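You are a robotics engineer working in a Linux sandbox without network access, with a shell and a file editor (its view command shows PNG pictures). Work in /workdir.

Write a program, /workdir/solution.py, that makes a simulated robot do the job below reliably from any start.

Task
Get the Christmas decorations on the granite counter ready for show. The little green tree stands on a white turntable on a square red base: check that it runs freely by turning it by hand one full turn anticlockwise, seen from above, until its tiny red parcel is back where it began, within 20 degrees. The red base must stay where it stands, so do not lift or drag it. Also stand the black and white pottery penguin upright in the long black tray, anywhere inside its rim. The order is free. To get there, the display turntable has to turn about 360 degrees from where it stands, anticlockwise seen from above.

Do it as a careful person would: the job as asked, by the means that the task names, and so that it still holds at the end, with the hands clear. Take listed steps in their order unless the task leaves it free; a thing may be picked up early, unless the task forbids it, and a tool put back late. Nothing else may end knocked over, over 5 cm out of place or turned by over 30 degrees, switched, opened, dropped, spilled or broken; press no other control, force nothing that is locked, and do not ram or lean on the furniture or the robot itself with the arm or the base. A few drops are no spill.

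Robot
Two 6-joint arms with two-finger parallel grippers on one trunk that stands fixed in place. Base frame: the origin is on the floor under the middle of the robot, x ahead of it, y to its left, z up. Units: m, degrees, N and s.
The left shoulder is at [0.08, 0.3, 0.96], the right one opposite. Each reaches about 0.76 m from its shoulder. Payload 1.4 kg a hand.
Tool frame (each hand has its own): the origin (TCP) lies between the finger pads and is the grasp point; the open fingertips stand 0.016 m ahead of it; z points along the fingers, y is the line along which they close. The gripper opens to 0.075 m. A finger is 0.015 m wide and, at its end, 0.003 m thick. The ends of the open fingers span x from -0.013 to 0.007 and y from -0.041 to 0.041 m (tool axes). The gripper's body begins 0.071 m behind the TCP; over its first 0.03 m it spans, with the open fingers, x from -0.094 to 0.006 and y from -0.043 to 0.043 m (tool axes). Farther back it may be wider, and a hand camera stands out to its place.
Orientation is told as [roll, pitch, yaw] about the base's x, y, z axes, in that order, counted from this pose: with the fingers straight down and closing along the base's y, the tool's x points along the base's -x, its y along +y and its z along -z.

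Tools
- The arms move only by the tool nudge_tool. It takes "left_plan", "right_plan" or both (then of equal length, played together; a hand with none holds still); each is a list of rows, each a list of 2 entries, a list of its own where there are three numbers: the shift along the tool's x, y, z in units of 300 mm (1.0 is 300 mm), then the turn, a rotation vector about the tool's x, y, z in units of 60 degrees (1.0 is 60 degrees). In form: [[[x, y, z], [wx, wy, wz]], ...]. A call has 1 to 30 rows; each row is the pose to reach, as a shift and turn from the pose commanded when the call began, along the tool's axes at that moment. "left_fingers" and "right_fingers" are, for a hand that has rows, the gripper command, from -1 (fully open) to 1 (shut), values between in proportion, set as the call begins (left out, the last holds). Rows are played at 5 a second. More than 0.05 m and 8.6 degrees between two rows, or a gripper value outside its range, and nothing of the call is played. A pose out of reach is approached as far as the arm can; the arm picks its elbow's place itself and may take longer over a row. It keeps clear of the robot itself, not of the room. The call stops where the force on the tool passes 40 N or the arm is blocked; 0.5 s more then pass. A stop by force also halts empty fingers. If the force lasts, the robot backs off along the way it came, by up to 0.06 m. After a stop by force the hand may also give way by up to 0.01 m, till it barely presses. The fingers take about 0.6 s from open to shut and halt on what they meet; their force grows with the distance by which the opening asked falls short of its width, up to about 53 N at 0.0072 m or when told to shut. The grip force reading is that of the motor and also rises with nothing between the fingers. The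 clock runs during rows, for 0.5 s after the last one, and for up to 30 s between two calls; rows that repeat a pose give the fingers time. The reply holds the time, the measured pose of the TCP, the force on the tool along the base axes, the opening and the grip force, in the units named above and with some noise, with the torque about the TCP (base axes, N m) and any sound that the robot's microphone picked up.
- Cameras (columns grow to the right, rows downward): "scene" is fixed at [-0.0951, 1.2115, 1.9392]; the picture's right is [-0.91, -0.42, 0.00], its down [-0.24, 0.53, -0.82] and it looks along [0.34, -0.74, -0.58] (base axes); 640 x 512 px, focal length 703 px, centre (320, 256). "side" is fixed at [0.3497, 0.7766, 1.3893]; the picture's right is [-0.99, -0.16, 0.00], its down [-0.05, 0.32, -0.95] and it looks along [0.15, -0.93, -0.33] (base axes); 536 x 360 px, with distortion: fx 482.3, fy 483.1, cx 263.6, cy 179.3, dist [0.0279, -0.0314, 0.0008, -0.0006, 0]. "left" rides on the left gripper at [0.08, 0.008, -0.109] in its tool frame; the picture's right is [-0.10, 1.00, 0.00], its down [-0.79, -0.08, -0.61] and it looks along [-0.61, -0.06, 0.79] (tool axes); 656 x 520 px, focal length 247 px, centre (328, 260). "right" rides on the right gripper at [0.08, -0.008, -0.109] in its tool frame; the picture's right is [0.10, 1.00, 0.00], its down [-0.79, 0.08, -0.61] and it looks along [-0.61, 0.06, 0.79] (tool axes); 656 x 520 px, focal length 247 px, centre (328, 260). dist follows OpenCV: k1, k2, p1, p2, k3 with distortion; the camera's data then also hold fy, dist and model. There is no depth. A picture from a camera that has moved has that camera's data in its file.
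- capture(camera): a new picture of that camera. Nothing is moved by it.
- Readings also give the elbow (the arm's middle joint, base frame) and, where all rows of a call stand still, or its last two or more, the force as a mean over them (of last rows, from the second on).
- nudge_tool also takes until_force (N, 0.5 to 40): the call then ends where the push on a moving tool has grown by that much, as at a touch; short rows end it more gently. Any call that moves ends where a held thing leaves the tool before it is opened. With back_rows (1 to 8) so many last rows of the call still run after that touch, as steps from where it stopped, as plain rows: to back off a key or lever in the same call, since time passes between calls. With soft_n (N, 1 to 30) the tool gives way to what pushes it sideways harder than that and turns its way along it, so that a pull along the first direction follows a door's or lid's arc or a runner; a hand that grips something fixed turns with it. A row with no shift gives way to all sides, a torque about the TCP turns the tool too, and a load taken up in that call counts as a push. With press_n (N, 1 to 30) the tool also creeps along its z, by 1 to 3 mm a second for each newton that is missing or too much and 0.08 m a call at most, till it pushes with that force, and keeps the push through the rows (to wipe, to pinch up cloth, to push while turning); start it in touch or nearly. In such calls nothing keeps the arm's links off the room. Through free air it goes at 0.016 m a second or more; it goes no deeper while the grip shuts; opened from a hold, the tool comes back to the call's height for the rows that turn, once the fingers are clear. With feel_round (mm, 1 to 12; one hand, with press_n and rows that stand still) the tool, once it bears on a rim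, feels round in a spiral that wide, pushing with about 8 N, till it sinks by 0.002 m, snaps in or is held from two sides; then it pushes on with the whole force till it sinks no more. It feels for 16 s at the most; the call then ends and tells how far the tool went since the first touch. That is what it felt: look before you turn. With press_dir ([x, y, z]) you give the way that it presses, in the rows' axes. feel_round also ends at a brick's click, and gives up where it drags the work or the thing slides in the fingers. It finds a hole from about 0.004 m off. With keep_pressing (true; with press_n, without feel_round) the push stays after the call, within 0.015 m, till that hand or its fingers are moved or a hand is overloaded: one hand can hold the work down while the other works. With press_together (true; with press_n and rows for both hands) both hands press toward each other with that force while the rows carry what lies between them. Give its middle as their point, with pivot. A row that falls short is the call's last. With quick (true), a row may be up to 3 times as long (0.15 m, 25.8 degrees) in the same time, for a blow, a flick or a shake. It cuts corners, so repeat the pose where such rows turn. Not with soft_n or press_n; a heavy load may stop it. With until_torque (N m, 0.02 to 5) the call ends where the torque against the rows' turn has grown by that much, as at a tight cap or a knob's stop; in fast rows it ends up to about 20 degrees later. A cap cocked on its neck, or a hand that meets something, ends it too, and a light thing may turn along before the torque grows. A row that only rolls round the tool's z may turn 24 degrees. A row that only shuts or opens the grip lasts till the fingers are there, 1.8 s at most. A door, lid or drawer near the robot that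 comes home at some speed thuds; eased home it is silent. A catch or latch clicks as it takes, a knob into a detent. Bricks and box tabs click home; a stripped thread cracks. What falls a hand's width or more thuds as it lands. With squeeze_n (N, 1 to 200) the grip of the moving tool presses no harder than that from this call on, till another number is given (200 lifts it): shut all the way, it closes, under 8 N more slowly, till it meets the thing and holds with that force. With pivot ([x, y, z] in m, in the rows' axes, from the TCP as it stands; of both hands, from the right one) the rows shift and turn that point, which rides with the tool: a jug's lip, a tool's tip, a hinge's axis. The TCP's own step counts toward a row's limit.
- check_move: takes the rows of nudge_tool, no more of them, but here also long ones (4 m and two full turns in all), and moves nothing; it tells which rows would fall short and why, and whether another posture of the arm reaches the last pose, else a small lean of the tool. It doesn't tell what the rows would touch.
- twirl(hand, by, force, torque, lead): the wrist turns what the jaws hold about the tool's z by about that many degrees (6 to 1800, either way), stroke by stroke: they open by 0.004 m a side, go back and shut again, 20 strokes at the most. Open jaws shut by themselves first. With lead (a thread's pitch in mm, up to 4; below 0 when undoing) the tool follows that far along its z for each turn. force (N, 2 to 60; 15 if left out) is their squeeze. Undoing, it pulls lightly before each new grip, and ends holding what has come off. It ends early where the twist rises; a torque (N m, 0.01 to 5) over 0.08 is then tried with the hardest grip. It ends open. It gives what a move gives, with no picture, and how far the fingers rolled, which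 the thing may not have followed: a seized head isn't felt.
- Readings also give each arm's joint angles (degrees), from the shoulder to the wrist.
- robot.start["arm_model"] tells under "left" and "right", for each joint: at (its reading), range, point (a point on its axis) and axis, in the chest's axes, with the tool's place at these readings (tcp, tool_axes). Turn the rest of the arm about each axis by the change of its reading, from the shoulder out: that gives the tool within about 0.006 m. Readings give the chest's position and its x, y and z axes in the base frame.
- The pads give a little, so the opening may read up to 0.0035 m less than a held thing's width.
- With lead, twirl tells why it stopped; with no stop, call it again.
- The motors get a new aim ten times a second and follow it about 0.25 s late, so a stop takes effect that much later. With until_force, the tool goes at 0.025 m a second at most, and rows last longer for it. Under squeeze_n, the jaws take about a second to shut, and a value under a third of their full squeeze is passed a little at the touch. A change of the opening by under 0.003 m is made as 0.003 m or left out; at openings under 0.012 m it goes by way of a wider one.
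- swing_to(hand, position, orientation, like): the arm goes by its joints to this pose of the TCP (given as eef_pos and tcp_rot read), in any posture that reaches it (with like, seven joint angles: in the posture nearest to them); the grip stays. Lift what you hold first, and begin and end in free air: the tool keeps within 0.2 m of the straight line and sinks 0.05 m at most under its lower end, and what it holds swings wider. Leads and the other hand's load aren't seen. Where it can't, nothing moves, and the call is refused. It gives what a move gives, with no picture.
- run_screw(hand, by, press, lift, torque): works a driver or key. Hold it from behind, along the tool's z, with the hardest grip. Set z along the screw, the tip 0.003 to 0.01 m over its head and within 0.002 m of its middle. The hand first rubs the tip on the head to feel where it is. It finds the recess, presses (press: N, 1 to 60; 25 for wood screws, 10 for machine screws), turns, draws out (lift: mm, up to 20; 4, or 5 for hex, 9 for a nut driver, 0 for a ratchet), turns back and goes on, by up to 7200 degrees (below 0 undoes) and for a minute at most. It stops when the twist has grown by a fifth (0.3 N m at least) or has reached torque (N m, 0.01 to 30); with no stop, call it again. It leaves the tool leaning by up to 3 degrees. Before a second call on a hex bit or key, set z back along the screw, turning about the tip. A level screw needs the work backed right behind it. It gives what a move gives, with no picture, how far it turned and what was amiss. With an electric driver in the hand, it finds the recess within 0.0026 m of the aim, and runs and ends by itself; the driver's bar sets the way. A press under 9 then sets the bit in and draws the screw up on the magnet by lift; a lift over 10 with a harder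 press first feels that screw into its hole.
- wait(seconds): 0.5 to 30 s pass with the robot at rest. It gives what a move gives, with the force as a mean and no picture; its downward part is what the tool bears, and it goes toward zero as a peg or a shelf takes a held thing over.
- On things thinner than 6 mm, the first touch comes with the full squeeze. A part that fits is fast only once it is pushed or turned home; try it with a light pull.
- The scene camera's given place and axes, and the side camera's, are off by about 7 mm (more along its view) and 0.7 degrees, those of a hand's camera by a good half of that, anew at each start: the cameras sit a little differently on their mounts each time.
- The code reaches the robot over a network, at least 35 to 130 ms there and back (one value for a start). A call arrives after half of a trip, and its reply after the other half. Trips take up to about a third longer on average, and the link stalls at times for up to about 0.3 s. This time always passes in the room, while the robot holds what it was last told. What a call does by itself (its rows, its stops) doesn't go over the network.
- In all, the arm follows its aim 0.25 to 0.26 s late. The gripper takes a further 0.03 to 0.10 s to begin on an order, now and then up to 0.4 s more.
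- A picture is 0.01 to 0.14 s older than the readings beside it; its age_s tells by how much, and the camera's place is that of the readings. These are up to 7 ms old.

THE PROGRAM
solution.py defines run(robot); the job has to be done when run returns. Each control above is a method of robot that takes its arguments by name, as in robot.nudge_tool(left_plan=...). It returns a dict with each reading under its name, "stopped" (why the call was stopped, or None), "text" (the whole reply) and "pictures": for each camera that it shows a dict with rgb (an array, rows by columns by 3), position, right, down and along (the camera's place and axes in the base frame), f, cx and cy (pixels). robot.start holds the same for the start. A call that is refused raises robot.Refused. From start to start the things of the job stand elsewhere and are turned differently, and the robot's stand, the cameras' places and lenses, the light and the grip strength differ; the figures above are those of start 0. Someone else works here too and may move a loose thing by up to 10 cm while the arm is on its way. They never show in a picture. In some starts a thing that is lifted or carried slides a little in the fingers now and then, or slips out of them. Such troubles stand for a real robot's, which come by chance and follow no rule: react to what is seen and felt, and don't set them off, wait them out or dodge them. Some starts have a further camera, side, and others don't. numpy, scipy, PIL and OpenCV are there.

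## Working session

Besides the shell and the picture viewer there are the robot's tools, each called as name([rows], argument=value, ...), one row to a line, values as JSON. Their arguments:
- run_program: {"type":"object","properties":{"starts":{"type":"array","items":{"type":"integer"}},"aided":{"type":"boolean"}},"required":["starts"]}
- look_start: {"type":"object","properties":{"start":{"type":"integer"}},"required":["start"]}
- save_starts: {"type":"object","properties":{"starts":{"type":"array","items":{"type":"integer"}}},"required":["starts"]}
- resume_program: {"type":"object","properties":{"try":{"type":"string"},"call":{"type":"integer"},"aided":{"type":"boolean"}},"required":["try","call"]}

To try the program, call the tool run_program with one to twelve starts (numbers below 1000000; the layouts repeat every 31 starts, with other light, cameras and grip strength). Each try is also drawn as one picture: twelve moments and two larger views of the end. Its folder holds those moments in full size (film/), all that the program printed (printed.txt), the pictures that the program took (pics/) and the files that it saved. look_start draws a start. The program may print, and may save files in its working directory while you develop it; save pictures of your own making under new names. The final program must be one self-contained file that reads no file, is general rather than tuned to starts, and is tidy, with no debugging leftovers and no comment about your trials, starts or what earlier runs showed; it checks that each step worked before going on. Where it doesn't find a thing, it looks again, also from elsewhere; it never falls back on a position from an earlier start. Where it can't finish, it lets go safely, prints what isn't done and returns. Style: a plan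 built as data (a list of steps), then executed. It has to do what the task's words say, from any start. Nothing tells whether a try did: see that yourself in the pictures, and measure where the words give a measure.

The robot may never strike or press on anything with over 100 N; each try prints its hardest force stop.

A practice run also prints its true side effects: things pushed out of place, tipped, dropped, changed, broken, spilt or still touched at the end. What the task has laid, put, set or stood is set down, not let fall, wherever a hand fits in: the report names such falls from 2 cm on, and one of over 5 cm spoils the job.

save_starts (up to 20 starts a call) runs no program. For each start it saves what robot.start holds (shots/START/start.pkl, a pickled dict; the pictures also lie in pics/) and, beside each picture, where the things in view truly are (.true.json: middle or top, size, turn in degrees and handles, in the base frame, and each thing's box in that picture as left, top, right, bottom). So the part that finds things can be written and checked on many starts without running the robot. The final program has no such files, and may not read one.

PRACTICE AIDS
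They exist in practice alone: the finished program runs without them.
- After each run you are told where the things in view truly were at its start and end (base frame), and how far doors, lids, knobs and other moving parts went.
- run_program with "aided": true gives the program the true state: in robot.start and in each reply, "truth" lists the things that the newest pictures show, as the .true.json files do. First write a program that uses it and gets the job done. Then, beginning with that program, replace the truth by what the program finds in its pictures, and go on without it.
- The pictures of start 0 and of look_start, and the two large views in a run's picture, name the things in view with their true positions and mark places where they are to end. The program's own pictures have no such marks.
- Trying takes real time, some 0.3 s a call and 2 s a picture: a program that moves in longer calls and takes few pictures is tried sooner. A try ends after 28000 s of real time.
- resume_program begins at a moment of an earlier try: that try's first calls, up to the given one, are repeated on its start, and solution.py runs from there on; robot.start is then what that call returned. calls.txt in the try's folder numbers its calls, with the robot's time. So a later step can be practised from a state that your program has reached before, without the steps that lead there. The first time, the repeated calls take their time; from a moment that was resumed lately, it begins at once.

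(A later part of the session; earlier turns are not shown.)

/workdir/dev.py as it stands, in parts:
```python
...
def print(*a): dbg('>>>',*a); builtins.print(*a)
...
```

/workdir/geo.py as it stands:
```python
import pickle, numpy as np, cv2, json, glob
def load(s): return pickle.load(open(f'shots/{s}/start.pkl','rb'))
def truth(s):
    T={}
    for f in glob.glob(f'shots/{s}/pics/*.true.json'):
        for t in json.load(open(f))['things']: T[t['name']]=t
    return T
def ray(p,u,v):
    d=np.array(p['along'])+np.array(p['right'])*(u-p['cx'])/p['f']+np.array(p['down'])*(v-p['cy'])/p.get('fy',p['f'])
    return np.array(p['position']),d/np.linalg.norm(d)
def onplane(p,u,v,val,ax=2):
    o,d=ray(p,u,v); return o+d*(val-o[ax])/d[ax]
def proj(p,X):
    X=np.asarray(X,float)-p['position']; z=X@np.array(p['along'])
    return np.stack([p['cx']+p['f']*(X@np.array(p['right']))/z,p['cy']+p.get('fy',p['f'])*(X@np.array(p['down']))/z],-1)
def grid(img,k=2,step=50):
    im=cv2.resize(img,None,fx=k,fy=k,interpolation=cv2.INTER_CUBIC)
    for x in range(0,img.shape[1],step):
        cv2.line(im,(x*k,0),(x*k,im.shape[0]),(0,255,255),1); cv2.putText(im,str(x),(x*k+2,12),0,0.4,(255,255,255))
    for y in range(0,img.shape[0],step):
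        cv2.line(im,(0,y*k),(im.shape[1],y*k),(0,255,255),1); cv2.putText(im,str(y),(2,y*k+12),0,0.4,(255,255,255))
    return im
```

```bash
cd /workdir && for s in 1 16; do grep -A200 -m1 'survey' runs/006_start$s/out.txt | grep -v 'withdraw\|find tray\|find tree' | cut -c1-200 | head -$((s==1?16:34)); echo; done; grep -A4 -m1 'survey' runs/006_start26/out.txt| cut -c1-200; python - <<'E'
from geo import *
T=truth(1); print(T['display turntable']); print(T['turning tree display']); st=load(1); print(st['arm_model']['right'])
E
```

```text
#508 t=721.0 survey/seek/bring r at [ 0.31   -0.21    0.9962] dip 81 az 2 lag [ 0.   0.  -3.8] [0.2 0.7 0.3] F [1.9, -0.1, -0.3] w 0.0 g 40.8 el 100.4 
#509 t=723.3 survey/seek/bring r at [ 0.3791 -0.1705  1.1431] dip 46 az 12 lag [-0.9 -0.5 -6.9] [-0.   1.1 -0.2] F [-0.1, 0.7, -1.6] w 0.0 g 40.5 el 80.0 
    find penguin: [ 0.689  -0.0028  0.946 ] tilt 5 q 0.72 l 0.69 head in tool [-172.9   93.1  300. ] | true [0.648, -0.027, 0.994] -120.0 0
#511 t=728.0 survey/bring r at [ 0.4036 -0.0716  1.1772] dip 45 az 18 lag [-1.5 -2.3  0.7] [ 0.2 -0.2  0.2] F [-4.2, -2.6, -5.8] w 0.0 g 40.6 el 48.8 
    find penguin: [ 0.6523 -0.0107  0.937 ] tilt 4 q 0.76 l 0.83 head in tool [-83.1 -25.4 281.4] | true [0.648, -0.027, 0.994] -120.0 0
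#513 t=731.9 reach r at [ 0.554  -0.0292  1.1113] dip 28 az 6 lag [-3.6 -0.7  0.8] [0.  0.4 0.3] F [-1.9, -0.6, -1.3] w 0.052 g 0.2 el 57.3 
    find penguin: [ 0.6494 -0.0124  0.9421] tilt 4 q 0.58 l 0.55 head in tool [ 13.4  -1.1 117.8] | true [0.648, -0.027, 0.994] -120.0 0
#515 t=734.1 reach r at [ 0.591  -0.0255  1.08  ] dip 25 az 6 lag [-2.2 -0.   8.5] [ 0.6 -0.4 -0.3] F [-1.4, 0.8, 1.5] w 0.052 g 0.1 el 59.8 
    find penguin: [ 0.6477 -0.0146  0.9416] tilt 5 q 0.54 l 0.26 head in tool [ 8.  -3.  69.4] | true [0.648, -0.027, 0.994] -120.0 0
#517 t=735.8 reach r at [ 0.613  -0.0264  1.0583] dip 27 az 5 lag [-1.1  0.   4.6] [ 0.2 -0.8 -0.3] F [-9.7, -5.9, -4.0] w 0.052 g 0.1 el 53.8 
    find penguin: [ 0.648  -0.0161  0.9415] tilt 5 q 0.53 l 0.37 head in tool [-3.  -1.8 39.9] | true [0.648, -0.027, 0.994] -120.0 0
#519 t=737.7 reach r at [ 0.6461 -0.0247  1.0459] dip 27 az 5 lag [-1.7  0.4  7.3] [ 0.5 -1.  -0.4] F [-7.4, -4.1, -3.3] w 0.052 g 0.1 el 39.7 
    find penguin: [ 0.6479 -0.0173  0.9418] tilt 5 q 0.48 l 0.36 head in tool [ 1.4 -1.1  3.5] | true [0.648, -0.027, 0.994] -120.0 0
#521 t=739.9 grip r at [ 0.6477 -0.025   1.0461] dip 27 az 6 lag [-0.1  0.1  7.5] [ 0.3 -1.1 -0.1] F [4.7, 4.4, 4.6] w 0.0411 g 25.6 el 38.9 
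    find penguin: [ 0.6471 -0.0159  0.943 ] tilt 5 q 0.48 l 0.33 head in tool [0.2 1.1 3.8] | true [0.649, -0.026, 0.995] -120.0 1
>>> Lift: the right arm can't reach where it has to go.

#508 t=686.6 survey/seek/bring r at [ 0.3097 -0.2092  0.9952] dip 81 az 1 lag [-0.3  0.8 -4.8] [0.1 0.9 0.2] F [1.0, -0.8, -1.7] w 0.0 g 45.2 el 100.5 
#509 t=688.8 survey/seek/bring r at [ 0.3791 -0.1702  1.1428] dip 46 az 12 lag [-0.9 -0.2 -7.2] [-0.2  1.3 -0.1] F [-0.2, -0.3, -3.6] w 0.0 g 45.5 el 79.7 
    find penguin: [0.6895 0.1092 0.9393] tilt 1 q 0.83 l 0.73 head in tool [-189.   210.2  321.9] | true [0.668, 0.09, 0.994] -9.0 0
#511 t=694.0 survey/bring/park r at [ 0.3119 -0.2092  1.0034] dip 79 az -0 lag [1.9 0.8 3.4] [-0.1 -0.9  0.5] F [2.2, 1.5, 2.7] w 0.0 g 45.2 el 99.5 
#512 t=694.9 survey/bring l at [0.3097 0.27   1.004 ] dip 79 az 1 lag [-0.3  0.   4. ] [ 0.2 -1.   0. ] F [-0.5, -0.7, 1.0] w 0.0 g 44.7 el 102.9 
#513 t=697.7 survey/bring l at [0.4021 0.0658 1.1659] dip 45 az -18 lag [-4.4  2.   1.4] [-0.3  0.3  0.4] F [-2.4, 4.4, -4.7] w 0.0 g 44.3 el 53.2 
    find penguin: [0.6753 0.0955 0.934 ] tilt 0 q 0.84 l 0.88 head in tool [-87.4 110.8 269.5] | true [0.668, 0.09, 0.994] -9.0 0
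#515 t=701.8 reach l at [0.5774 0.0907 1.1045] dip 28 az 1 lag [-6.7 -1.2  1.4] [ 0.2  0.4 -0.6] F [-5.9, 2.0, -3.0] w 0.0524 g 0.1 el 61.5 
    find penguin: [0.684  0.0364 0.9333] tilt 3 q 0.72 l 0.66 head in tool [  9.1 -59.4 129.3] | true [0.683, 0.028, 0.994] -9.0 0
>>> Reach: the penguin is no longer where it stood.
#520 t=710.9 survey/seek/bring r at [ 0.3116 -0.2094  1.0025] dip 79 az -1 lag [1.6 0.6 2.5] [-0.2 -0.7  0.4] F [-0.3, 0.2, 0.3] w 0.0 g 45.4 el 99.6 
#521 t=713.1 survey/seek/bring r at [ 0.3793 -0.1712  1.145 ] dip 46 az 12 lag [-0.7 -1.2 -5. ] [-0.1  1.1 -0.2] F [0.5, -0.3, -0.9] w 0.0 g 45.8 el 79.4 
    find penguin: [0.7082 0.0287 0.94  ] tilt 2 q 0.88 l 0.89 head in tool [-188.8  131.2  325.7] | true [0.686, 0.014, 0.994] -10.0 0
#523 t=718.7 survey/bring/park r at [ 0.3115 -0.2094  1.0032] dip 79 az 0 lag [1.5 0.6 3.2] [ 0.  -1.   0.3] F [-1.8, 0.2, 0.2] w 0.0 g 45.2 el 99.8 
#524 t=720.0 survey/bring l at [0.3092 0.2696 1.0029] dip 79 az 0 lag [-0.8 -0.4  2.9] [-0.  -0.6 -0. ] F [1.0, -0.8, 2.2] w 0.0 g 44.3 el 102.8 
#525 t=722.8 survey/bring l at [0.4039 0.0443 1.1687] dip 45 az -19 lag [-3.2  1.2  3.4] [-0.5 -0.   0.3] F [1.2, -0.4, 0.9] w 0.0 g 44.6 el 46.9 
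    find penguin: [0.6911 0.0188 0.9337] tilt 2 q 0.85 l 0.86 head in tool [-105.6   69.5  294.9] | true [0.686, 0.014, 0.994] -10.0 0
#527 t=727.0 reach l at [0.5949 0.0401 1.0984] dip 19 az -14 lag [-5.4 -0.3  8.9] [-0.5 -0.4  0.2] F [-1.0, -0.1, 1.8] w 0.0521 g 0.1 el 72.2 
    find penguin: [0.6867 0.0209 0.9344] tilt 2 q 0.75 l 0.64 head in tool [ 26.3   1.5 113. ] | true [0.686, 0.014, 0.994] -10.0 0
#529 t=729.2 reach l at [0.6269 0.0345 1.0504] dip 21 az -14 lag [-6.3  0.6  1.1] [0.  0.6 0.2] F [-6.2, 3.1, -0.7] w 0.0521 g 0.0 el 70.1 
    find penguin: [0.6857 0.0195 0.936 ] tilt 1 q 0.61 l 0.47 head in tool [-10.   -2.3  63.1] | true [0.686, 0.014, 0.994] -10.0 0
#531 t=730.8 reach l at [0.65   0.0252 1.0577] dip 21 az -14 lag [-4.4 -1.4  6.1] [-0.3 -0.6 -0. ] F [-8.2, 4.1, -3.1] w 0.0521 g 0.1 el 55.0 
    find penguin: [0.6864 0.0196 0.935 ] tilt 2 q 0.60 l 0.51 head in tool [ 5.3  1.4 44.6] | true [0.686, 0.014, 0.994] -10.0 0
#533 t=732.7 reach l at [0.6847 0.0143 1.0394] dip 19 az -14 lag [-5.4 -4.9  8.8] [-0.7 -0.5 -0.4] F [-10.9, 4.2, -3.6] w 0.0521 g 0.1 el 42.4 
    find penguin: [0.6871 0.0139 0.9352] tilt 2 q 0.50 l 0.63 head in tool [ 0.4 -1.   7. ] | true [0.691, 0.008, 0.995] 8.0 0
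#535 t=735.3 grip l at [0.6848 0.0138 1.0396] dip 19 az -14 lag [-5.3 -5.4  9. ] [-0.6 -0.6 -0.7] F [-2.1, 0.1, 0.3] w 0.041 g 20.9 el 42.4 
    find penguin: [0.6885 0.013  0.9361] tilt 3 q 0.40 l 0.54 head in tool [-1.   0.5  8.9] | true [0.692, 0.007, 0.995] 11.0 1
>>> Lift: the left arm can't reach where it has to go.
#540 t=744.2 survey/seek/bring r at [ 0.3112 -0.2101  1.0021] dip 79 az -0 lag [ 1.2 -0.1  2.1] [-0.1 -0.7  0.2] F [-0.3, -0.2, 1.4] w 0.0 g 45.2 el 99.9 
#541 t=746.4 survey/seek/bring r at [ 0.3803 -0.1709  1.1436] dip 46 az 12 lag [ 0.3 -0.9 -6.4] [-0.1  1.3 -0.3] F [0.0, -0.7, -1.4] w 0.0 g 45.0 el 79.4 
    find penguin: [0.6997 0.0159 0.9441] tilt 1 q 0.91 l 1.00 head in tool [-185.4  119.3  313.2] | true [0.692, 0.007, 0.994] 11.0 0
#543 t=751.2 survey/bring/park r at [ 0.3115 -0.2095  1.0034] dip 79 az 1 lag [1.5 0.5 3.4] [ 0.  -1.2  0.6] F [-0.6, 0.3, 0.5] w 0.0 g 45.5 el 99.8 
#544 t=755.6 survey/bring l at [0.3087 0.2697 1.0027] dip 80 az -1 lag [-1.3 -0.3  2.7] [-0.1 -0.4 -0. ] F [-0.7, -1.9, 0.2] w 0.0 g 10.9 el 102.9 
#545 t=758.6 survey/bring l at [0.3907 0.0412 1.1782] dip 45 az -20 lag [-2.   0.3  2.8] [-0.7 -0.2  0.3] F [-2.3, 3.5, -4.8] w 0.0 g 10.9 el 44.4 

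#508 t=693.2 survey/seek/bring r at [ 0.3115 -0.2097  0.9992] dip 80 az 2 lag [ 1.5  0.3 -0.8] [0.3 0.  0.2] F [1.7, -0.4, 0.3] w 0.0 g 41.9 el 99.9 
#509 t=695.3 survey/seek/bring r at [ 0.3789 -0.1699  1.1479] dip 46 az 12 lag [-1.1  0.1 -2.1] [ 0.1  1.  -0.4] F [-3.1, -2.5, -5.7] w 0.0 g 42.0 el 78.3 
    find penguin: [0.8197 0.0054 0.9481] tilt 3 q 0.83 l 0.78 head in tool [-264.6   78.2  392.8] | true [0.738, -0.011, 0.994] -157.0 0
    find tray: [ 0.61   -0.0003  0.9556] tilt 2 q 0.95 l 0.80 | true [0.59, 0.008, 0.945] -89.0 0
    find tree display: [0.6318 0.3311 0.9475] tilt 4 q 0.91 l 0.96 | true [0.6, 0.332, 0.959] -90.0 0
{'name': 'display turntable', 'centre': [0.55, 0.269, 1.014], 'moves': 'turns', 'axis': [0.0, 0.0, 1.0], 'pivot': [0.55, 0.27, 0.933], 'now': 0.0, 'shut_open': [0.0, 360.0]}
{'name': 'turning tree display', 'centre': [0.55, 0.27, 0.959], 'size': [0.12, 0.12, 0.05], 'yaw': -90.0, 'tilt': 0, 'foot_top_z': [0.934, 0.984], 'box': [248, 476, 271, 520]}
{'at': [10.96, 7.66, 0.0, 118.65, 53.33, 89.72, 11.09], 'range': [[-148.0, 173.0], [-88.0, 118.0], [0.0, 0.0], [2.0, 175.0], [-88.0, 88.0], [2.0, 178.0], [-118.0, 118.0]], 'point': [[0.06, -0.3, -0.0409], [0.0796, -0.2962, 0.0], [0.0796, -0.2962, 0.0], [0.1142, -0.2895, 0.2616], [0.3429, -0.2452, 0.1649], [0.3821, -0.2376, 0.0912], [0.3435, -0.2449, 0.0556]], 'axis': [[0.0, 0.0, 1.0], [-0.1901, 0.9818, 0.0], [0.0, 0.0, 0.0], [-0.1901, 0.9818, 0.0], [-0.1901, 0.9818, 0.0], [-0.9818, -0.1901, -0.0064], [0.0053, 0.0059, -1.0]], 'slides': [False, False, False, False, False, False, False], 'tcp': [0.3002, -0.2441, -0.0756], 'tool_axes': [[-1.0, 0.0024, -0.0053], [0.0023, 1.0, 0.006], [0.0053, 0.0059, -1.0]]}
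```

```bash
cd /workdir && ls && cat mk.sh && wc -l src/* dev.py && cat src/a_geometry.py src/b_things.py
```

```text
__pycache__
crops.py
dev.py
dims.py
ds.py
e1.py
e2.py
e3.py
final.py
fing.py
geo.py
kin.py
m1.py
mk.sh
mont.py
off.py
pc.py
pd.py
pics
post.py
runs
shots
solution.py
src
start0
summ.py
t1.py
t2.py
t3.py
td.py
vis.py
xlib.py
zoom.py
cd /workdir; cat src/[a-g]_*.py > final.py; cat final.py dev.py $1 > solution.py; python -m py_compile solution.py
   98 src/a_geometry.py
   71 src/b_things.py
  241 src/c_vision.py
  138 src/d_arm.py
  122 src/e_turn.py
  159 src/f_penguin.py
   37 src/g_plan.py
   57 dev.py
  923 total
"""Turn the little tree's turntable once round and stand the penguin in the tray.

The arm's own readings are only good to a few centimetres, so every contact is guided by the
camera on the same hand: the outline of each thing's shape is fitted to its picture.
Lengths are in metres and angles in degrees.
"""
from collections import namedtuple

import cv2
import numpy as np
from scipy.ndimage import map_coordinates
from scipy.optimize import least_squares
from scipy.spatial.transform import Rotation


class Trouble(Exception):
    """A step did not have the result that it should have."""


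# ---------------------------------------------------------------- geometry

UP = np.array([0.0, 0.0, 1.0])
FINGERS_DOWN = np.diag([-1.0, 1.0, -1.0])


class Pose(namedtuple("Pose", "p R")):
    """A frame: its origin p, and its axes as the columns of R."""

    def to_base(self, points):
        return self.p + np.asarray(points) @ self.R.T

    def to_local(self, points):
        return (np.asarray(points) - self.p) @ self.R

    def shifted(self, by):
        return Pose(self.p + by, self.R)


def turn(vector):
    return Rotation.from_rotvec(vector).as_matrix()


def turn_between(first, second):
    return Rotation.from_matrix(second @ first.T).as_rotvec()


def yaw(angle):
    return turn(np.radians(angle) * UP)


def heading(angle):
    return np.array([np.cos(np.radians(angle)), np.sin(np.radians(angle)), 0.0])


def bearing(vector):
    return np.degrees(np.arctan2(vector[1], vector[0]))


def wrap(angle):
    return (angle + 180) % 360 - 180


def normalised(vectors):
    return vectors / (np.linalg.norm(vectors, axis=-1, keepdims=True) + 1e-12)


def tool_axes(angles):
    return Rotation.from_euler("xyz", angles, degrees=True).as_matrix() @ FINGERS_DOWN


def pointing(azimuth, dip):
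    """Tool axes with the fingers toward azimuth, dip below the level, and the camera beneath."""
    return tool_axes([0, dip - 90, azimuth])


def lathe(profile, corners=36):
    spokes = np.array([heading(a) for a in np.arange(corners) * 360 / corners])
    return np.vstack([radius * spokes + height * UP for radius, height in profile])


def rounded_plate(half_x, half_y, radius, height):
    corners = lathe([(radius, height)], 16) @ yaw(11.25).T
    return corners + np.sign(corners) * [half_x - radius, half_y - radius, 0]


def ball(radius, height):
    angles = np.radians(np.linspace(-90, 90, 17))
    return lathe(zip(radius * np.cos(angles), height + radius * np.sin(angles)), 24)


def grid(xs, ys, zs):
    return np.array([[x, y, z] for x in xs for y in ys for z in zs], float)


def both_sides(points):
    return np.vstack([points, np.asarray(points) * [1, -1, 1]])


# ---------------------------------------------------------------- what the things look like

# parts:  convex pieces, back to front, each with the colour in which its outline shows
# probes: points that must (True) or must not (False) have a colour; those of a round thing
#         are given with x along the line of sight
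# anchor: a point that has the first probes' colour, and the pixel stride of the search for it
# repeat: the turn about its axis after which the thing's outline is the same again
Thing = namedtuple("Thing", "name parts probes anchor stride round repeat")

COUNTER_HEIGHT = 0.934
COUNTER_TOP = grid(np.linspace(0.58, 0.8, 16), np.linspace(-0.3, 0.5, 60), [COUNTER_HEIGHT])

DISC_TOP = 0.0578
DISC = lathe([(0.055, 0.052), (0.055, DISC_TOP)], 48)
CONES = [(0.0328, 0.0696, 0.125), (0.026, 0.0997, 0.1435), (0.0173, 0.1276, 0.160)]  # radius, foot, tip
TREE = [lathe([(radius, foot), (0, tip)], 48) for radius, foot, tip in CONES]
RED_BASE = np.vstack([rounded_plate(0.0594, 0.0594, 0.003, 0.0082), rounded_plate(0.0594, 0.0594, 0.003, 0.047),
                      rounded_plate(0.0585, 0.0585, 0.0021, 0.0491), rounded_plate(0.0565, 0.0565, 0.0005, 0.05)])
DISPLAY = Thing(
    "tree display",
    parts=[(RED_BASE, "red"), (DISC, "white")] + [(cone, "green") for cone in TREE],
    probes=[(both_sides([[0, 0.021, 0.076], [0, 0.008, 0.085], [0, 0.015, 0.105], [0, 0.008, 0.133]]), "green", True),
            (both_sides([[0, 0.042, 0.085], [0, 0.034, 0.11], [0, 0.023, 0.14], [0, 0.004, 0.175]]), "green", False),
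            (grid([-0.058], [-0.04, 0, 0.04], [0.015, 0.035]), "red", True),
            (grid([-0.046], [-0.012, 0, 0.012], [DISC_TOP]), "red", False),
            (grid([-0.046], [-0.012, 0, 0.012], [DISC_TOP]), "green", False)],
    anchor=[0, 0, 0.09], stride=4, round=True, repeat=90)

# The parcels' corners, in the turntable's frame with the red one on its x axis.
PARCELS = {"red": grid([0.0315, 0.045], [-0.006, 0.006], [DISC_TOP, 0.0695]),
           "gold": grid([-0.028, -0.018], [0.030, 0.040], [DISC_TOP, 0.0665])}

HEAD_RADIUS = 0.0194
HEAD = np.array([0, 0, 0.1016])
BODY = lathe([(0.0195, 0), (0.0241, 0.006), (0.0281, 0.015), (0.029, 0.028), (0.0295, 0.042),
              (0.0269, 0.058), (0.0239, 0.072), (0.0184, 0.083)])
WING = np.vstack([lathe([(1, 0)], 8) * size + middle for size, middle in (
    ([0.004, 0.002, 0], [0, 0.0258, 0.0733]), ([0.005, 0.003, 0], [0, 0.0371, 0.0511]),
    ([0.003, 0.002, 0], [0, 0.0373, 0.0277]))])
PENGUIN = Thing(
    "penguin",
    parts=[(WING, "glossy"), (WING * [1, -1, 1], "glossy"), (BODY, "glossy"),
           (lathe([(0.0218, 0.0811), (0.0218, 0.0859)]), "red"), (ball(HEAD_RADIUS, HEAD[2]), "glossy")],
    probes=[(both_sides([[-0.021, 0.004, 0.0835], [-0.017, 0.012, 0.0835], [-0.011, 0.017, 0.0835]]), "red", True),
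            (both_sides([[0, 0.03, 0.0835], [-0.022, 0.01, 0.071], [-0.016, 0.006, 0.098]]), "red", False),
            (both_sides([[0, 0.012, 0.1], [0, 0.007, 0.112]]), "pied", True),
            (grid([0], [-0.018, 0, 0.018], [0.02, 0.035, 0.05]), "pied", True),
            (both_sides([[0, 0.028, 0.1], [0, 0.021, 0.12], [0, 0.004, 0.131], [0, 0.035, 0.085]]), "pied", False)],
    anchor=[-0.021, 0, 0.0835], stride=2, round=True, repeat=180)

TRAY_FLOOR, TRAY_RIM = 0.004, 0.022
TRAY_INSIDE = np.array([0.193, 0.053])
TRAY = Thing(
    "tray",
    parts=[(np.vstack([rounded_plate(0.194, 0.055, 0.014, 0.001), rounded_plate(0.2, 0.06, 0.02, 0.02),
                       rounded_plate(0.2, 0.06, 0.02, TRAY_RIM)]), "black")],
    probes=[(grid(np.linspace(-0.15, 0.15, 5), [-0.025, 0.025], [0.011]), "black", True),
            (grid(np.linspace(-0.18, 0.18, 7), [-0.05, 0.05], [0.011]), "black", True),
            (grid([-0.185, 0.185], [-0.04, 0, 0.04], [0.011]), "black", True),
            (grid(np.linspace(-0.18, 0.18, 9), [-0.09], [0.011]), "black", False),
            (grid(np.linspace(-0.18, 0.18, 9), [0.09], [0.011]), "black", False),
            (grid([-0.23, 0.23], [-0.04, 0, 0.04], [0.011]), "black", False)],
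    anchor=[0, 0, 0.011], stride=7, round=False, repeat=180)

# A finger's outline as its hand's camera sees it, in the tool frame with the gripper shut.
FINGER_EDGE = np.array([[-0.0399, 0, -0.0348], [-0.0177, 0, 0.0001], [-0.0049, 0, 0.0144], [0.0053, 0, 0.0142],
                        [0.0069, 0.0021, 0.0133], [0.0084, 0.0061, -0.0159], [0.0089, 0.0202, -0.0508]])
FINGER = np.vstack([FINGER_EDGE, grid([-0.06, 0.011], [0, 0.028], [-0.062])])
GRIPPER_BODY = grid([-0.094, 0.012], [-0.045, 0.045], [-0.058, -0.14])
```

```bash
cd /workdir && cat src/c_vision.py src/d_arm.py
```

```text
# ---------------------------------------------------------------- seeing

Sighting = namedtuple("Sighting", "pose quality")


def ramp(values, low, high):
    return np.clip((values - low) / (high - low), 0, 1)


class View:
    """A picture, taken from a camera whose axes are the picture's right, down and along."""

    def __init__(self, picture, camera, in_front=()):
        self.camera = camera
        self.focal = picture["f"]
        self.centre = np.array([picture["cx"], picture["cy"]]) - 0.5
        self.rgb = np.asarray(picture["rgb"])[..., :3].astype(np.float32)
        self.size = np.array(self.rgb.shape[1::-1])
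        self.hidden = cv2.dilate(self.silhouette(in_front), np.ones((7, 7), np.uint8)) > 0
        r, g, b = cv2.split(cv2.GaussianBlur(self.rgb, (0, 0), 0.7))
        log_r, log_g, log_b = np.log([r + 10, g + 10, b + 10])
        granite = self.project(COUNTER_TOP)
        granite = granite[self.shows(granite)]
        warmth = r - b
        warmth = warmth / max(np.percentile(self.pick(warmth, granite) if len(granite) > 30 else warmth, 60), 10)
        white = ramp(b / np.median(g[~self.hidden]), 1.3, 2.2) * ramp(log_b - log_r, -0.65, -0.45)
        red, green = ramp(log_r - 2 * log_g + log_b, 0.2, 0.55), ramp(log_g - log_r, 0, 0.2)
        black = ramp(warmth, 0.85, 0.5) * (1 - green)
        self.colours = {"red": red, "green": green, "black": black, "pied": np.maximum(black, white) * (1 - red),
                        "gold": ramp(log_g - log_b, 0.35, 0.6) * ramp(log_r - log_g, -0.1, 0.05)}
        self.contrasts = {"red": np.maximum(r - 2 * g + b, 0), "green": np.maximum(2 * g - r - b, 0), "white": b,
                          "grey": b - r, "glossy": np.maximum(70 * ramp(warmth, 1.3, 0), 50 * white),
                          "black": 40 * ramp(warmth, 0.95, 0.35)}

    def project(self, points):
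        local = self.camera.to_local(points)
        return self.centre + self.focal * local[..., :2] / np.maximum(local[..., 2:], 1e-3)

    def rays(self, pixels):
        return normalised(np.column_stack([(pixels - self.centre) / self.focal, np.ones(len(pixels))]) @ self.camera.R.T)

    def silhouette(self, solids):
        mask = np.zeros(self.size[::-1], np.uint8)
        for solid in solids:
            cv2.fillConvexPoly(mask, cv2.convexHull(np.round(self.project(solid)).astype(np.int32)), 1)
        return mask

    def pick(self, image, pixels):
        index = np.clip(np.round(pixels).astype(int), 0, self.size - 1)
        return image[index[..., 1], index[..., 0]]

    def shows(self, pixels, border=0):
        return ((pixels > border) & (pixels < self.size - 1 - border)).all(-1) & ~self.pick(self.hidden, pixels)

    def edges(self, colour, pixels, normals, reach):
        """Where the colour falls off most within reach along each normal, and how steeply."""
        steps = np.arange(-reach - 2.5, reach + 2.51, 0.5)
        line = pixels[:, None] + steps[:, None] * normals[:, None]
        values = map_coordinates(self.contrasts[colour], [line[..., 1], line[..., 0]], order=1, mode="nearest")
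        kernel = np.array([0.3, 0.7, 1, 1, 0, -1, -1, -0.7, -0.3]) / 3
        fall = np.lib.stride_tricks.sliding_window_view(values, len(kernel), axis=1) @ kernel
        steps = steps[4:-4]
        best = np.argmax((fall * np.exp(-0.5 * (steps / (1.5 * reach)) ** 2))[:, 1:-1], axis=1) + 1
        before, peak, after = (fall[np.arange(len(pixels)), best + k] for k in (-1, 0, 1))
        offset = steps[best] + 0.5 * np.clip(0.5 * (before - after) / np.minimum(before - 2 * peak + after, -1e-6), -1, 1)
        return pixels + normals * offset[:, None], peak


def calibrate(picture, tool, opening):
    """The hand camera's true pose in the tool frame, from where the open fingers appear in it."""
    axes = Rotation.from_matrix(np.array([picture[key] for key in ("right", "down", "along")]).T).as_matrix()
    view = View(picture, Pose(tool.to_local(picture["position"]), tool.R.T @ axes))
    counts = [14, 5, 3, 2, 7, 16]
    points = np.vstack([a + (b - a) * (np.arange(n)[:, None] + 0.5) / n
                        for a, b, n in zip(FINGER_EDGE, FINGER_EDGE[1:], counts)])
    points = both_sides(points + [0, opening / 2, 0])
    tangents = both_sides(np.repeat(np.diff(FINGER_EDGE, axis=0), counts, axis=0))
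    outward = np.repeat([1, -1], sum(counts))[:, None]
    spread = np.repeat([0.006, 0.012], 3)

    def seen(model, change):
        return view.project(Pose(change[:3], turn(change[3:])).to_base(model))

    change = np.zeros(6)
    for reach in (22, 16, 10, 6, 4, 3, 2, 2):
        pixels = seen(points, change)
        normals = normalised(seen(points + 0.01 * tangents, change) - pixels)[:, ::-1] * [1, -1] * outward
        targets, strength = view.edges("grey", pixels, normals, reach)
        clear = strength > 15
        change = least_squares(lambda x: np.r_[((seen(points, x) - targets) * normals).sum(1)[clear], x / spread],
                               change, loss="cauchy", f_scale=0.3 * reach, x_scale=1e-3).x
    if np.mean(clear & (np.linalg.norm(targets - pixels, axis=1) < 1)) < 0.5:
        return view.camera
    fingers = Pose(change[:3], turn(change[3:]))
    return Pose(fingers.to_local(view.camera.p), fingers.R.T @ view.camera.R)


def outline(view, thing, pose):
    """The thing's visible outline: for each part its colour, points on it and outward normals."""
    labels = np.full(view.size[::-1], -1, np.int8)
    hulls = []
    for k, (points, _) in enumerate(thing.parts):
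        pixels = np.clip(view.project(pose.to_base(points)), -3000, 3000)
        order = cv2.convexHull(pixels.astype(np.float32), returnPoints=False)[:, 0]
        cv2.fillConvexPoly(labels, np.round(pixels[order] * 16).astype(np.int32), k, shift=4)
        hulls.append((points[order], pixels[order]))
    for k, (points, corners) in enumerate(hulls):
        colour = thing.parts[k][1]
        sides = np.roll(corners, -1, axis=0) - corners
        lengths = np.linalg.norm(sides, axis=1) + 1e-9
        starts = np.r_[0, np.cumsum(lengths)]
        marks = np.arange(1.5, starts[-1], 3.0)
        side = np.searchsorted(starts, marks, "right") - 1
        share = ((marks - starts[side]) / lengths[side])[:, None]
        samples = points[side] + share * (np.roll(points, -1, axis=0) - points)[side]
        pixels = view.project(pose.to_base(samples))
        normals = normalised(sides[side])[:, ::-1] * [1, -1]
        normals *= np.sign(((pixels - corners.mean(0)) * normals).sum(1))[:, None]
        beyond = view.pick(labels, pixels + 2 * normals)
        alike = [i for i, part in enumerate(thing.parts) if part[1] == colour]
        keep = (view.shows(pixels, 4) & (view.pick(labels, pixels - 1.5 * normals) == k)
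                & (beyond < k) & ~np.isin(beyond, alike))
        if keep.any():
            yield colour, samples[keep], normals[keep]


def fit(view, thing, guess, reaches, shift=0.02, lean=4.0, spin=10.0):
    """Lay the thing's outline on the picture's edges, about within shift, lean and spin of the guess."""
    spread = np.r_[np.broadcast_to(shift, 3), np.radians([lean, lean, spin])]
    change, quality = np.zeros(6), 0.0

    def posed(x):
        return Pose(guess.p + x[:3], guess.R @ turn(x[3:]))

    def misfit(x):
        return ((view.project(posed(x).to_base(points)) - targets) * normals).sum(1)

    for reach in reaches:
        found = [(samples, out, *view.edges(colour, view.project(posed(change).to_base(samples)), out, reach))
                 for colour, samples, out in outline(view, thing, posed(change))]
        if sum(len(part[0]) for part in found) < 20:
            return Sighting(guess, 0.0)
        points, normals, targets, strength = (np.concatenate(column) for column in zip(*found))
        clear = strength > 6
        for _ in range(4):
            error = misfit(change)
            slope = np.stack([(misfit(change + 1e-6 * e) - error) / 1e-6 for e in np.eye(6)], axis=1)
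            weight = clear / (1 + (error / (0.3 * reach)) ** 2) / max(1, 0.5 * reach) ** 2
            change = change - np.linalg.solve(slope.T @ (weight[:, None] * slope) + np.diag(spread ** -2.0),
                                              slope.T @ (weight * error) + change / spread ** 2)
        quality = np.mean(clear & (np.abs(error) < 1.5))
    return Sighting(posed(change), quality)


def facing(rays, axis):
    """Frames with z along the axis and x as nearly along each ray as can be."""
    across = normalised(np.cross(axis, rays))
    return np.stack([np.cross(across, axis), across, np.broadcast_to(axis, across.shape)], axis=-1)


def likeness(view, thing, origins, frames):
    """From 0 to 1 for each pose: how well the colours at the thing's probes agree."""
    score = np.ones(len(origins))
    for k, (points, colour, wanted) in enumerate(thing.probes):
        pixels = view.project(origins[:, None] + points @ frames.transpose(0, 2, 1))
        shown = view.shows(pixels)
        agree = view.pick(view.colours[colour], pixels)
        agree = np.where(shown, agree if wanted else 1 - agree, 0.3 if k == 0 else 0.6)
        score *= agree.mean(1)
    return score


def likeness_at(view, thing, pose):
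    ray = pose.to_base(thing.anchor) - view.camera.p
    frames = facing(ray[None], pose.R[:, 2]) if thing.round else pose.R[None]
    return likeness(view, thing, pose.p[None], frames)[0]


def candidates(view, thing):
    """The few poses on the counter, anywhere in the picture, whose colours agree best."""
    usable = (view.colours[thing.probes[0][1]] > 0.5) & ~view.hidden
    rays = view.rays(np.argwhere(usable[::thing.stride, ::thing.stride])[:, ::-1] * thing.stride)
    ranges = 0.09 * 1.05 ** np.arange(44)
    anchors = view.camera.p + rays[:, None] * ranges[:, None]
    ray, step = np.nonzero(np.abs(anchors[..., 2] - thing.anchor[2] - COUNTER_HEIGHT) < 0.025 + 0.08 * ranges)
    if not len(ray):
        return []
    choices = [facing(rays[ray], UP)] if thing.round else \
        [np.broadcast_to(yaw(a), (len(ray), 3, 3)) for a in range(0, thing.repeat, 10)]
    origins = [anchors[ray, step] - frames @ thing.anchor for frames in choices]
    scores = np.concatenate([likeness(view, thing, *each) for each in zip(origins, choices)])
    origins, frames, best = np.concatenate(origins), np.concatenate(choices), []
    while len(best) < 3 and scores.max() > 0.12:
        k = np.argmax(scores)
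        best.append(Pose(origins[k], frames[k]))
        scores[np.linalg.norm(origins - origins[k], axis=1) < 0.03] = 0
    return best


def believable(view, thing, sighting):
    return sighting.quality > 0.4 and likeness_at(view, thing, sighting.pose) > 0.15


def find(view, thing, expected=None):
    """The thing's pose, sought first where it is expected and then all over the picture, or None."""
    if expected is not None:
        sighting = fit(view, thing, expected, (9, 6, 4, 3, 2, 2))
        if believable(view, thing, sighting):
            return sighting.pose
    spins = range(0, thing.repeat, 30) if thing.round else [0]
    sightings = [fit(view, thing, Pose(pose.p, pose.R @ yaw(spin)), (10, 7, 5, 3, 2), spin=15)
                 for pose in candidates(view, thing) for spin in spins]
    sightings = [s for s in sightings if believable(view, thing, s)]
    if not sightings:
        return None
    return max(sightings, key=lambda s: s.quality ** 2 * likeness_at(view, thing, s.pose)).pose


def parcel_angle(view, display):
    """The red parcel's bearing on the display, from both parcels against the disc and the tree, or None."""
    tree = view.silhouette([display.to_base(cone) for cone in TREE]) > 0
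    backdrop = cv2.erode(view.silhouette([display.to_base(DISC)]) | tree, np.ones((3, 3), np.uint8)) & ~view.hidden
    eye = display.to_local(view.camera.p)
    angles = np.arange(0, 360, 1.5)
    score = np.zeros(len(angles))
    for colour, parcel in PARCELS.items():
        before = (backdrop * (2 * view.colours[colour] - 1)).astype(np.float32)
        behind = before * ~tree
        for k, angle in enumerate(angles):
            corners = parcel @ yaw(angle).T
            middle = corners.mean(0)
            evidence = before if (eye - middle)[:2] @ middle[:2] > 0 else behind
            mask = view.silhouette([display.to_base(corners)])
            score[k] += cv2.mean(evidence, mask)[0] * cv2.countNonZero(mask)
    if score.max() < 0.15 * (0.012 * view.focal / np.linalg.norm(eye)) ** 2:
        return None
    best = angles[np.argmax(score)]
    offsets = wrap(angles - best)
    return best + np.average(offsets, weights=np.maximum(score - 0.8 * score.max(), 0) * (abs(offsets) < 30))


# ---------------------------------------------------------------- the arms

FULL_OPENING = 0.075
JOINTS = [0, 1, 3, 4, 5, 6]     # the readings that belong to the six joints
STRAIGHTEST_ELBOW = 17


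class Arm:
    """One arm with its gripper and camera. `aim` is the pose last commanded, `tool` the one read."""

    def __init__(self, cell, side):
        self.cell, self.side = cell, side
        model = cell.readings["arm_model"][side]
        chest = np.array(cell.readings["chest position"])
        self.rest_joints = np.array(model["at"])[JOINTS]
        self.limits = np.array(model["range"])[JOINTS].T
        self.pivots = np.array(model["point"])[JOINTS] + chest
        self.axes = normalised(np.array(model["axis"])[JOINTS])
        self.rest_tool = Pose(np.array(model["tcp"]) + chest, Rotation.from_matrix(np.array(model["tool_axes"]).T).as_matrix())
        self.aim = self.home = self.tool
        self.mount = calibrate(cell.readings["pictures"][side], self.tool, self.opening)

    @property
    def tool(self):
        return Pose(np.array(self.cell.readings[self.side + "_eef_pos"]), tool_axes(self.cell.readings[self.side + "_tcp_rot"]))

    @property
    def opening(self):
        return self.cell.readings[self.side + "_width"]

    @property
    def lag(self):
        """How far from its aim the soft arm has come to rest."""
        return self.tool.p - self.aim.p

    def azimuth_to(self, point):
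        return bearing(point - self.pivots[0])

    def solve(self, pose, joints=(0, 40, 80, 0, 90, 0)):
        """Joint angles that reach the pose, or None."""
        joints = np.array(joints, float)
        for _ in range(40):
            link, pivots, axes = Pose(np.zeros(3), np.eye(3)), [], []
            for pivot, axis, R in zip(self.pivots, self.axes, turn(self.axes * np.radians(joints - self.rest_joints)[:, None])):
                pivots.append(link.to_base(pivot))
                axes.append(link.R @ axis)
                link = Pose(link.to_base(pivot - R @ pivot), link.R @ R)
            tip = link.to_base(self.rest_tool.p)
            error = np.r_[pose.p - tip, 0.2 * turn_between(link.R @ self.rest_tool.R, pose.R)]
            if np.linalg.norm(error) < 4e-4:
                return joints if joints[2] > STRAIGHTEST_ELBOW else None
            slope = np.hstack([np.cross(axes, tip - np.array(pivots)), 0.2 * np.array(axes)]).T
            step = np.degrees(np.linalg.solve(slope.T @ slope + 1e-4 * np.eye(6), slope.T @ error))
            joints = np.clip(joints + step * min(1, 20 / np.abs(step).max()), *self.limits)
        return None

    def reaches(self, *poses):
        return all(self.solve(pose) is not None for pose in poses)

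    def move(self, *waypoints, opening=None, pace=0.03, **options):
        """Go through the waypoints in straight lines, by at most `pace` a row."""
        path = [self.aim]
        for goal in waypoints:
            start = path[-1]
            shift, spin = goal.p - start.p, turn_between(start.R, goal.R)
            count = int(np.ceil(max(np.linalg.norm(shift) / pace, np.degrees(np.linalg.norm(spin)) / 6, 1)))
            path += [Pose(start.p + shift * k / count, turn(spin * k / count) @ start.R) for k in range(1, count + 1)]
        if not self.reaches(*path[1:]):
            raise Trouble(f"the {self.side} arm can't reach where it has to go")
        if opening is not None:
            options[self.side + "_fingers"] = float(1 - 2 * opening / FULL_OPENING)
        path = path[1:] + path[-1:]
        for first in range(0, len(path), 30):
            self.play(path[first:first + 30], options)

    def play(self, poses, options):
        rows = [[(self.aim.to_local(pose.p) / 0.3).tolist(),
                 (np.degrees(self.aim.R.T @ turn_between(self.aim.R, pose.R)) / 60).tolist()] for pose in poses]
        try:
            self.cell.readings = self.cell.robot.nudge_tool(**{self.side + "_plan": rows}, **options)
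        except self.cell.robot.Refused as refusal:
            raise Trouble(f"a move was refused: {refusal}")
        self.aim = poses[-1]
        if self.cell.readings["stopped"] or np.linalg.norm(self.lag) > 0.045:
            self.aim = self.tool
            raise Trouble(f"the {self.side} arm stopped short: {self.cell.readings['stopped'] or 'it is held back'}")

    def set_fingers(self, opening, **options):
        self.move(*[self.aim] * 3, opening=opening, **options)

    def look(self):
        tool, finger = self.tool, FINGER + [0, self.opening / 2, 0]
        picture = self.cell.robot.capture(camera=self.side)["pictures"][self.side]
        return View(picture, Pose(tool.to_base(self.mount.p), tool.R @ self.mount.R),
                    [tool.to_base(solid) for solid in (finger, finger * [1, -1, 1], GRIPPER_BODY)])


class Cell:
    """The robot, its newest readings, and the places from which its hands look over the counter."""

    def __init__(self, robot):
        self.robot, self.readings = robot, robot.start
        self.left, self.right = Arm(self, "left"), Arm(self, "right")
        self.raised = set()

    def parking(self, arm):
        return Pose(np.array([0.31, 0.27 if arm is self.left else -0.21, 1.0]), pointing(0, 80))

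    def lookouts(self, arm):
        places = {"left": [(0.38, 0.24, 1.15, -5), (0.40, 0.12, 1.17, -20), (0.40, 0.30, 1.12, 10)],
                  "right": [(0.38, -0.17, 1.15, 12), (0.40, -0.05, 1.17, 25), (0.41, -0.18, 1.12, 0)]}
        return [Pose(np.array(place[:3]), pointing(place[3], 45)) for place in places[arm.side]]

    def bring(self, arm, pose):
        """Take one hand to a pose high before the counter, with the other out of its way."""
        for other in self.raised - {arm}:
            self.park(other)
        if arm not in self.raised:
            arm.move(self.parking(arm), opening=0)
            self.raised.add(arm)
        arm.move(pose, opening=0)

    def park(self, arm):
        arm.move(self.lookouts(arm)[0], self.parking(arm))
        self.raised.discard(arm)

    def seek(self, things, arms):
        """Look from one place after another till one picture shows all the things."""
        for arm in arms:
            for lookout in self.lookouts(arm):
                self.bring(arm, lookout)
                view = arm.look()
                poses = [find(view, thing) for thing in things]
                if None not in poses:
                    return view, poses
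        raise Trouble("can't find the " + " and the ".join(thing.name for thing in things))
```

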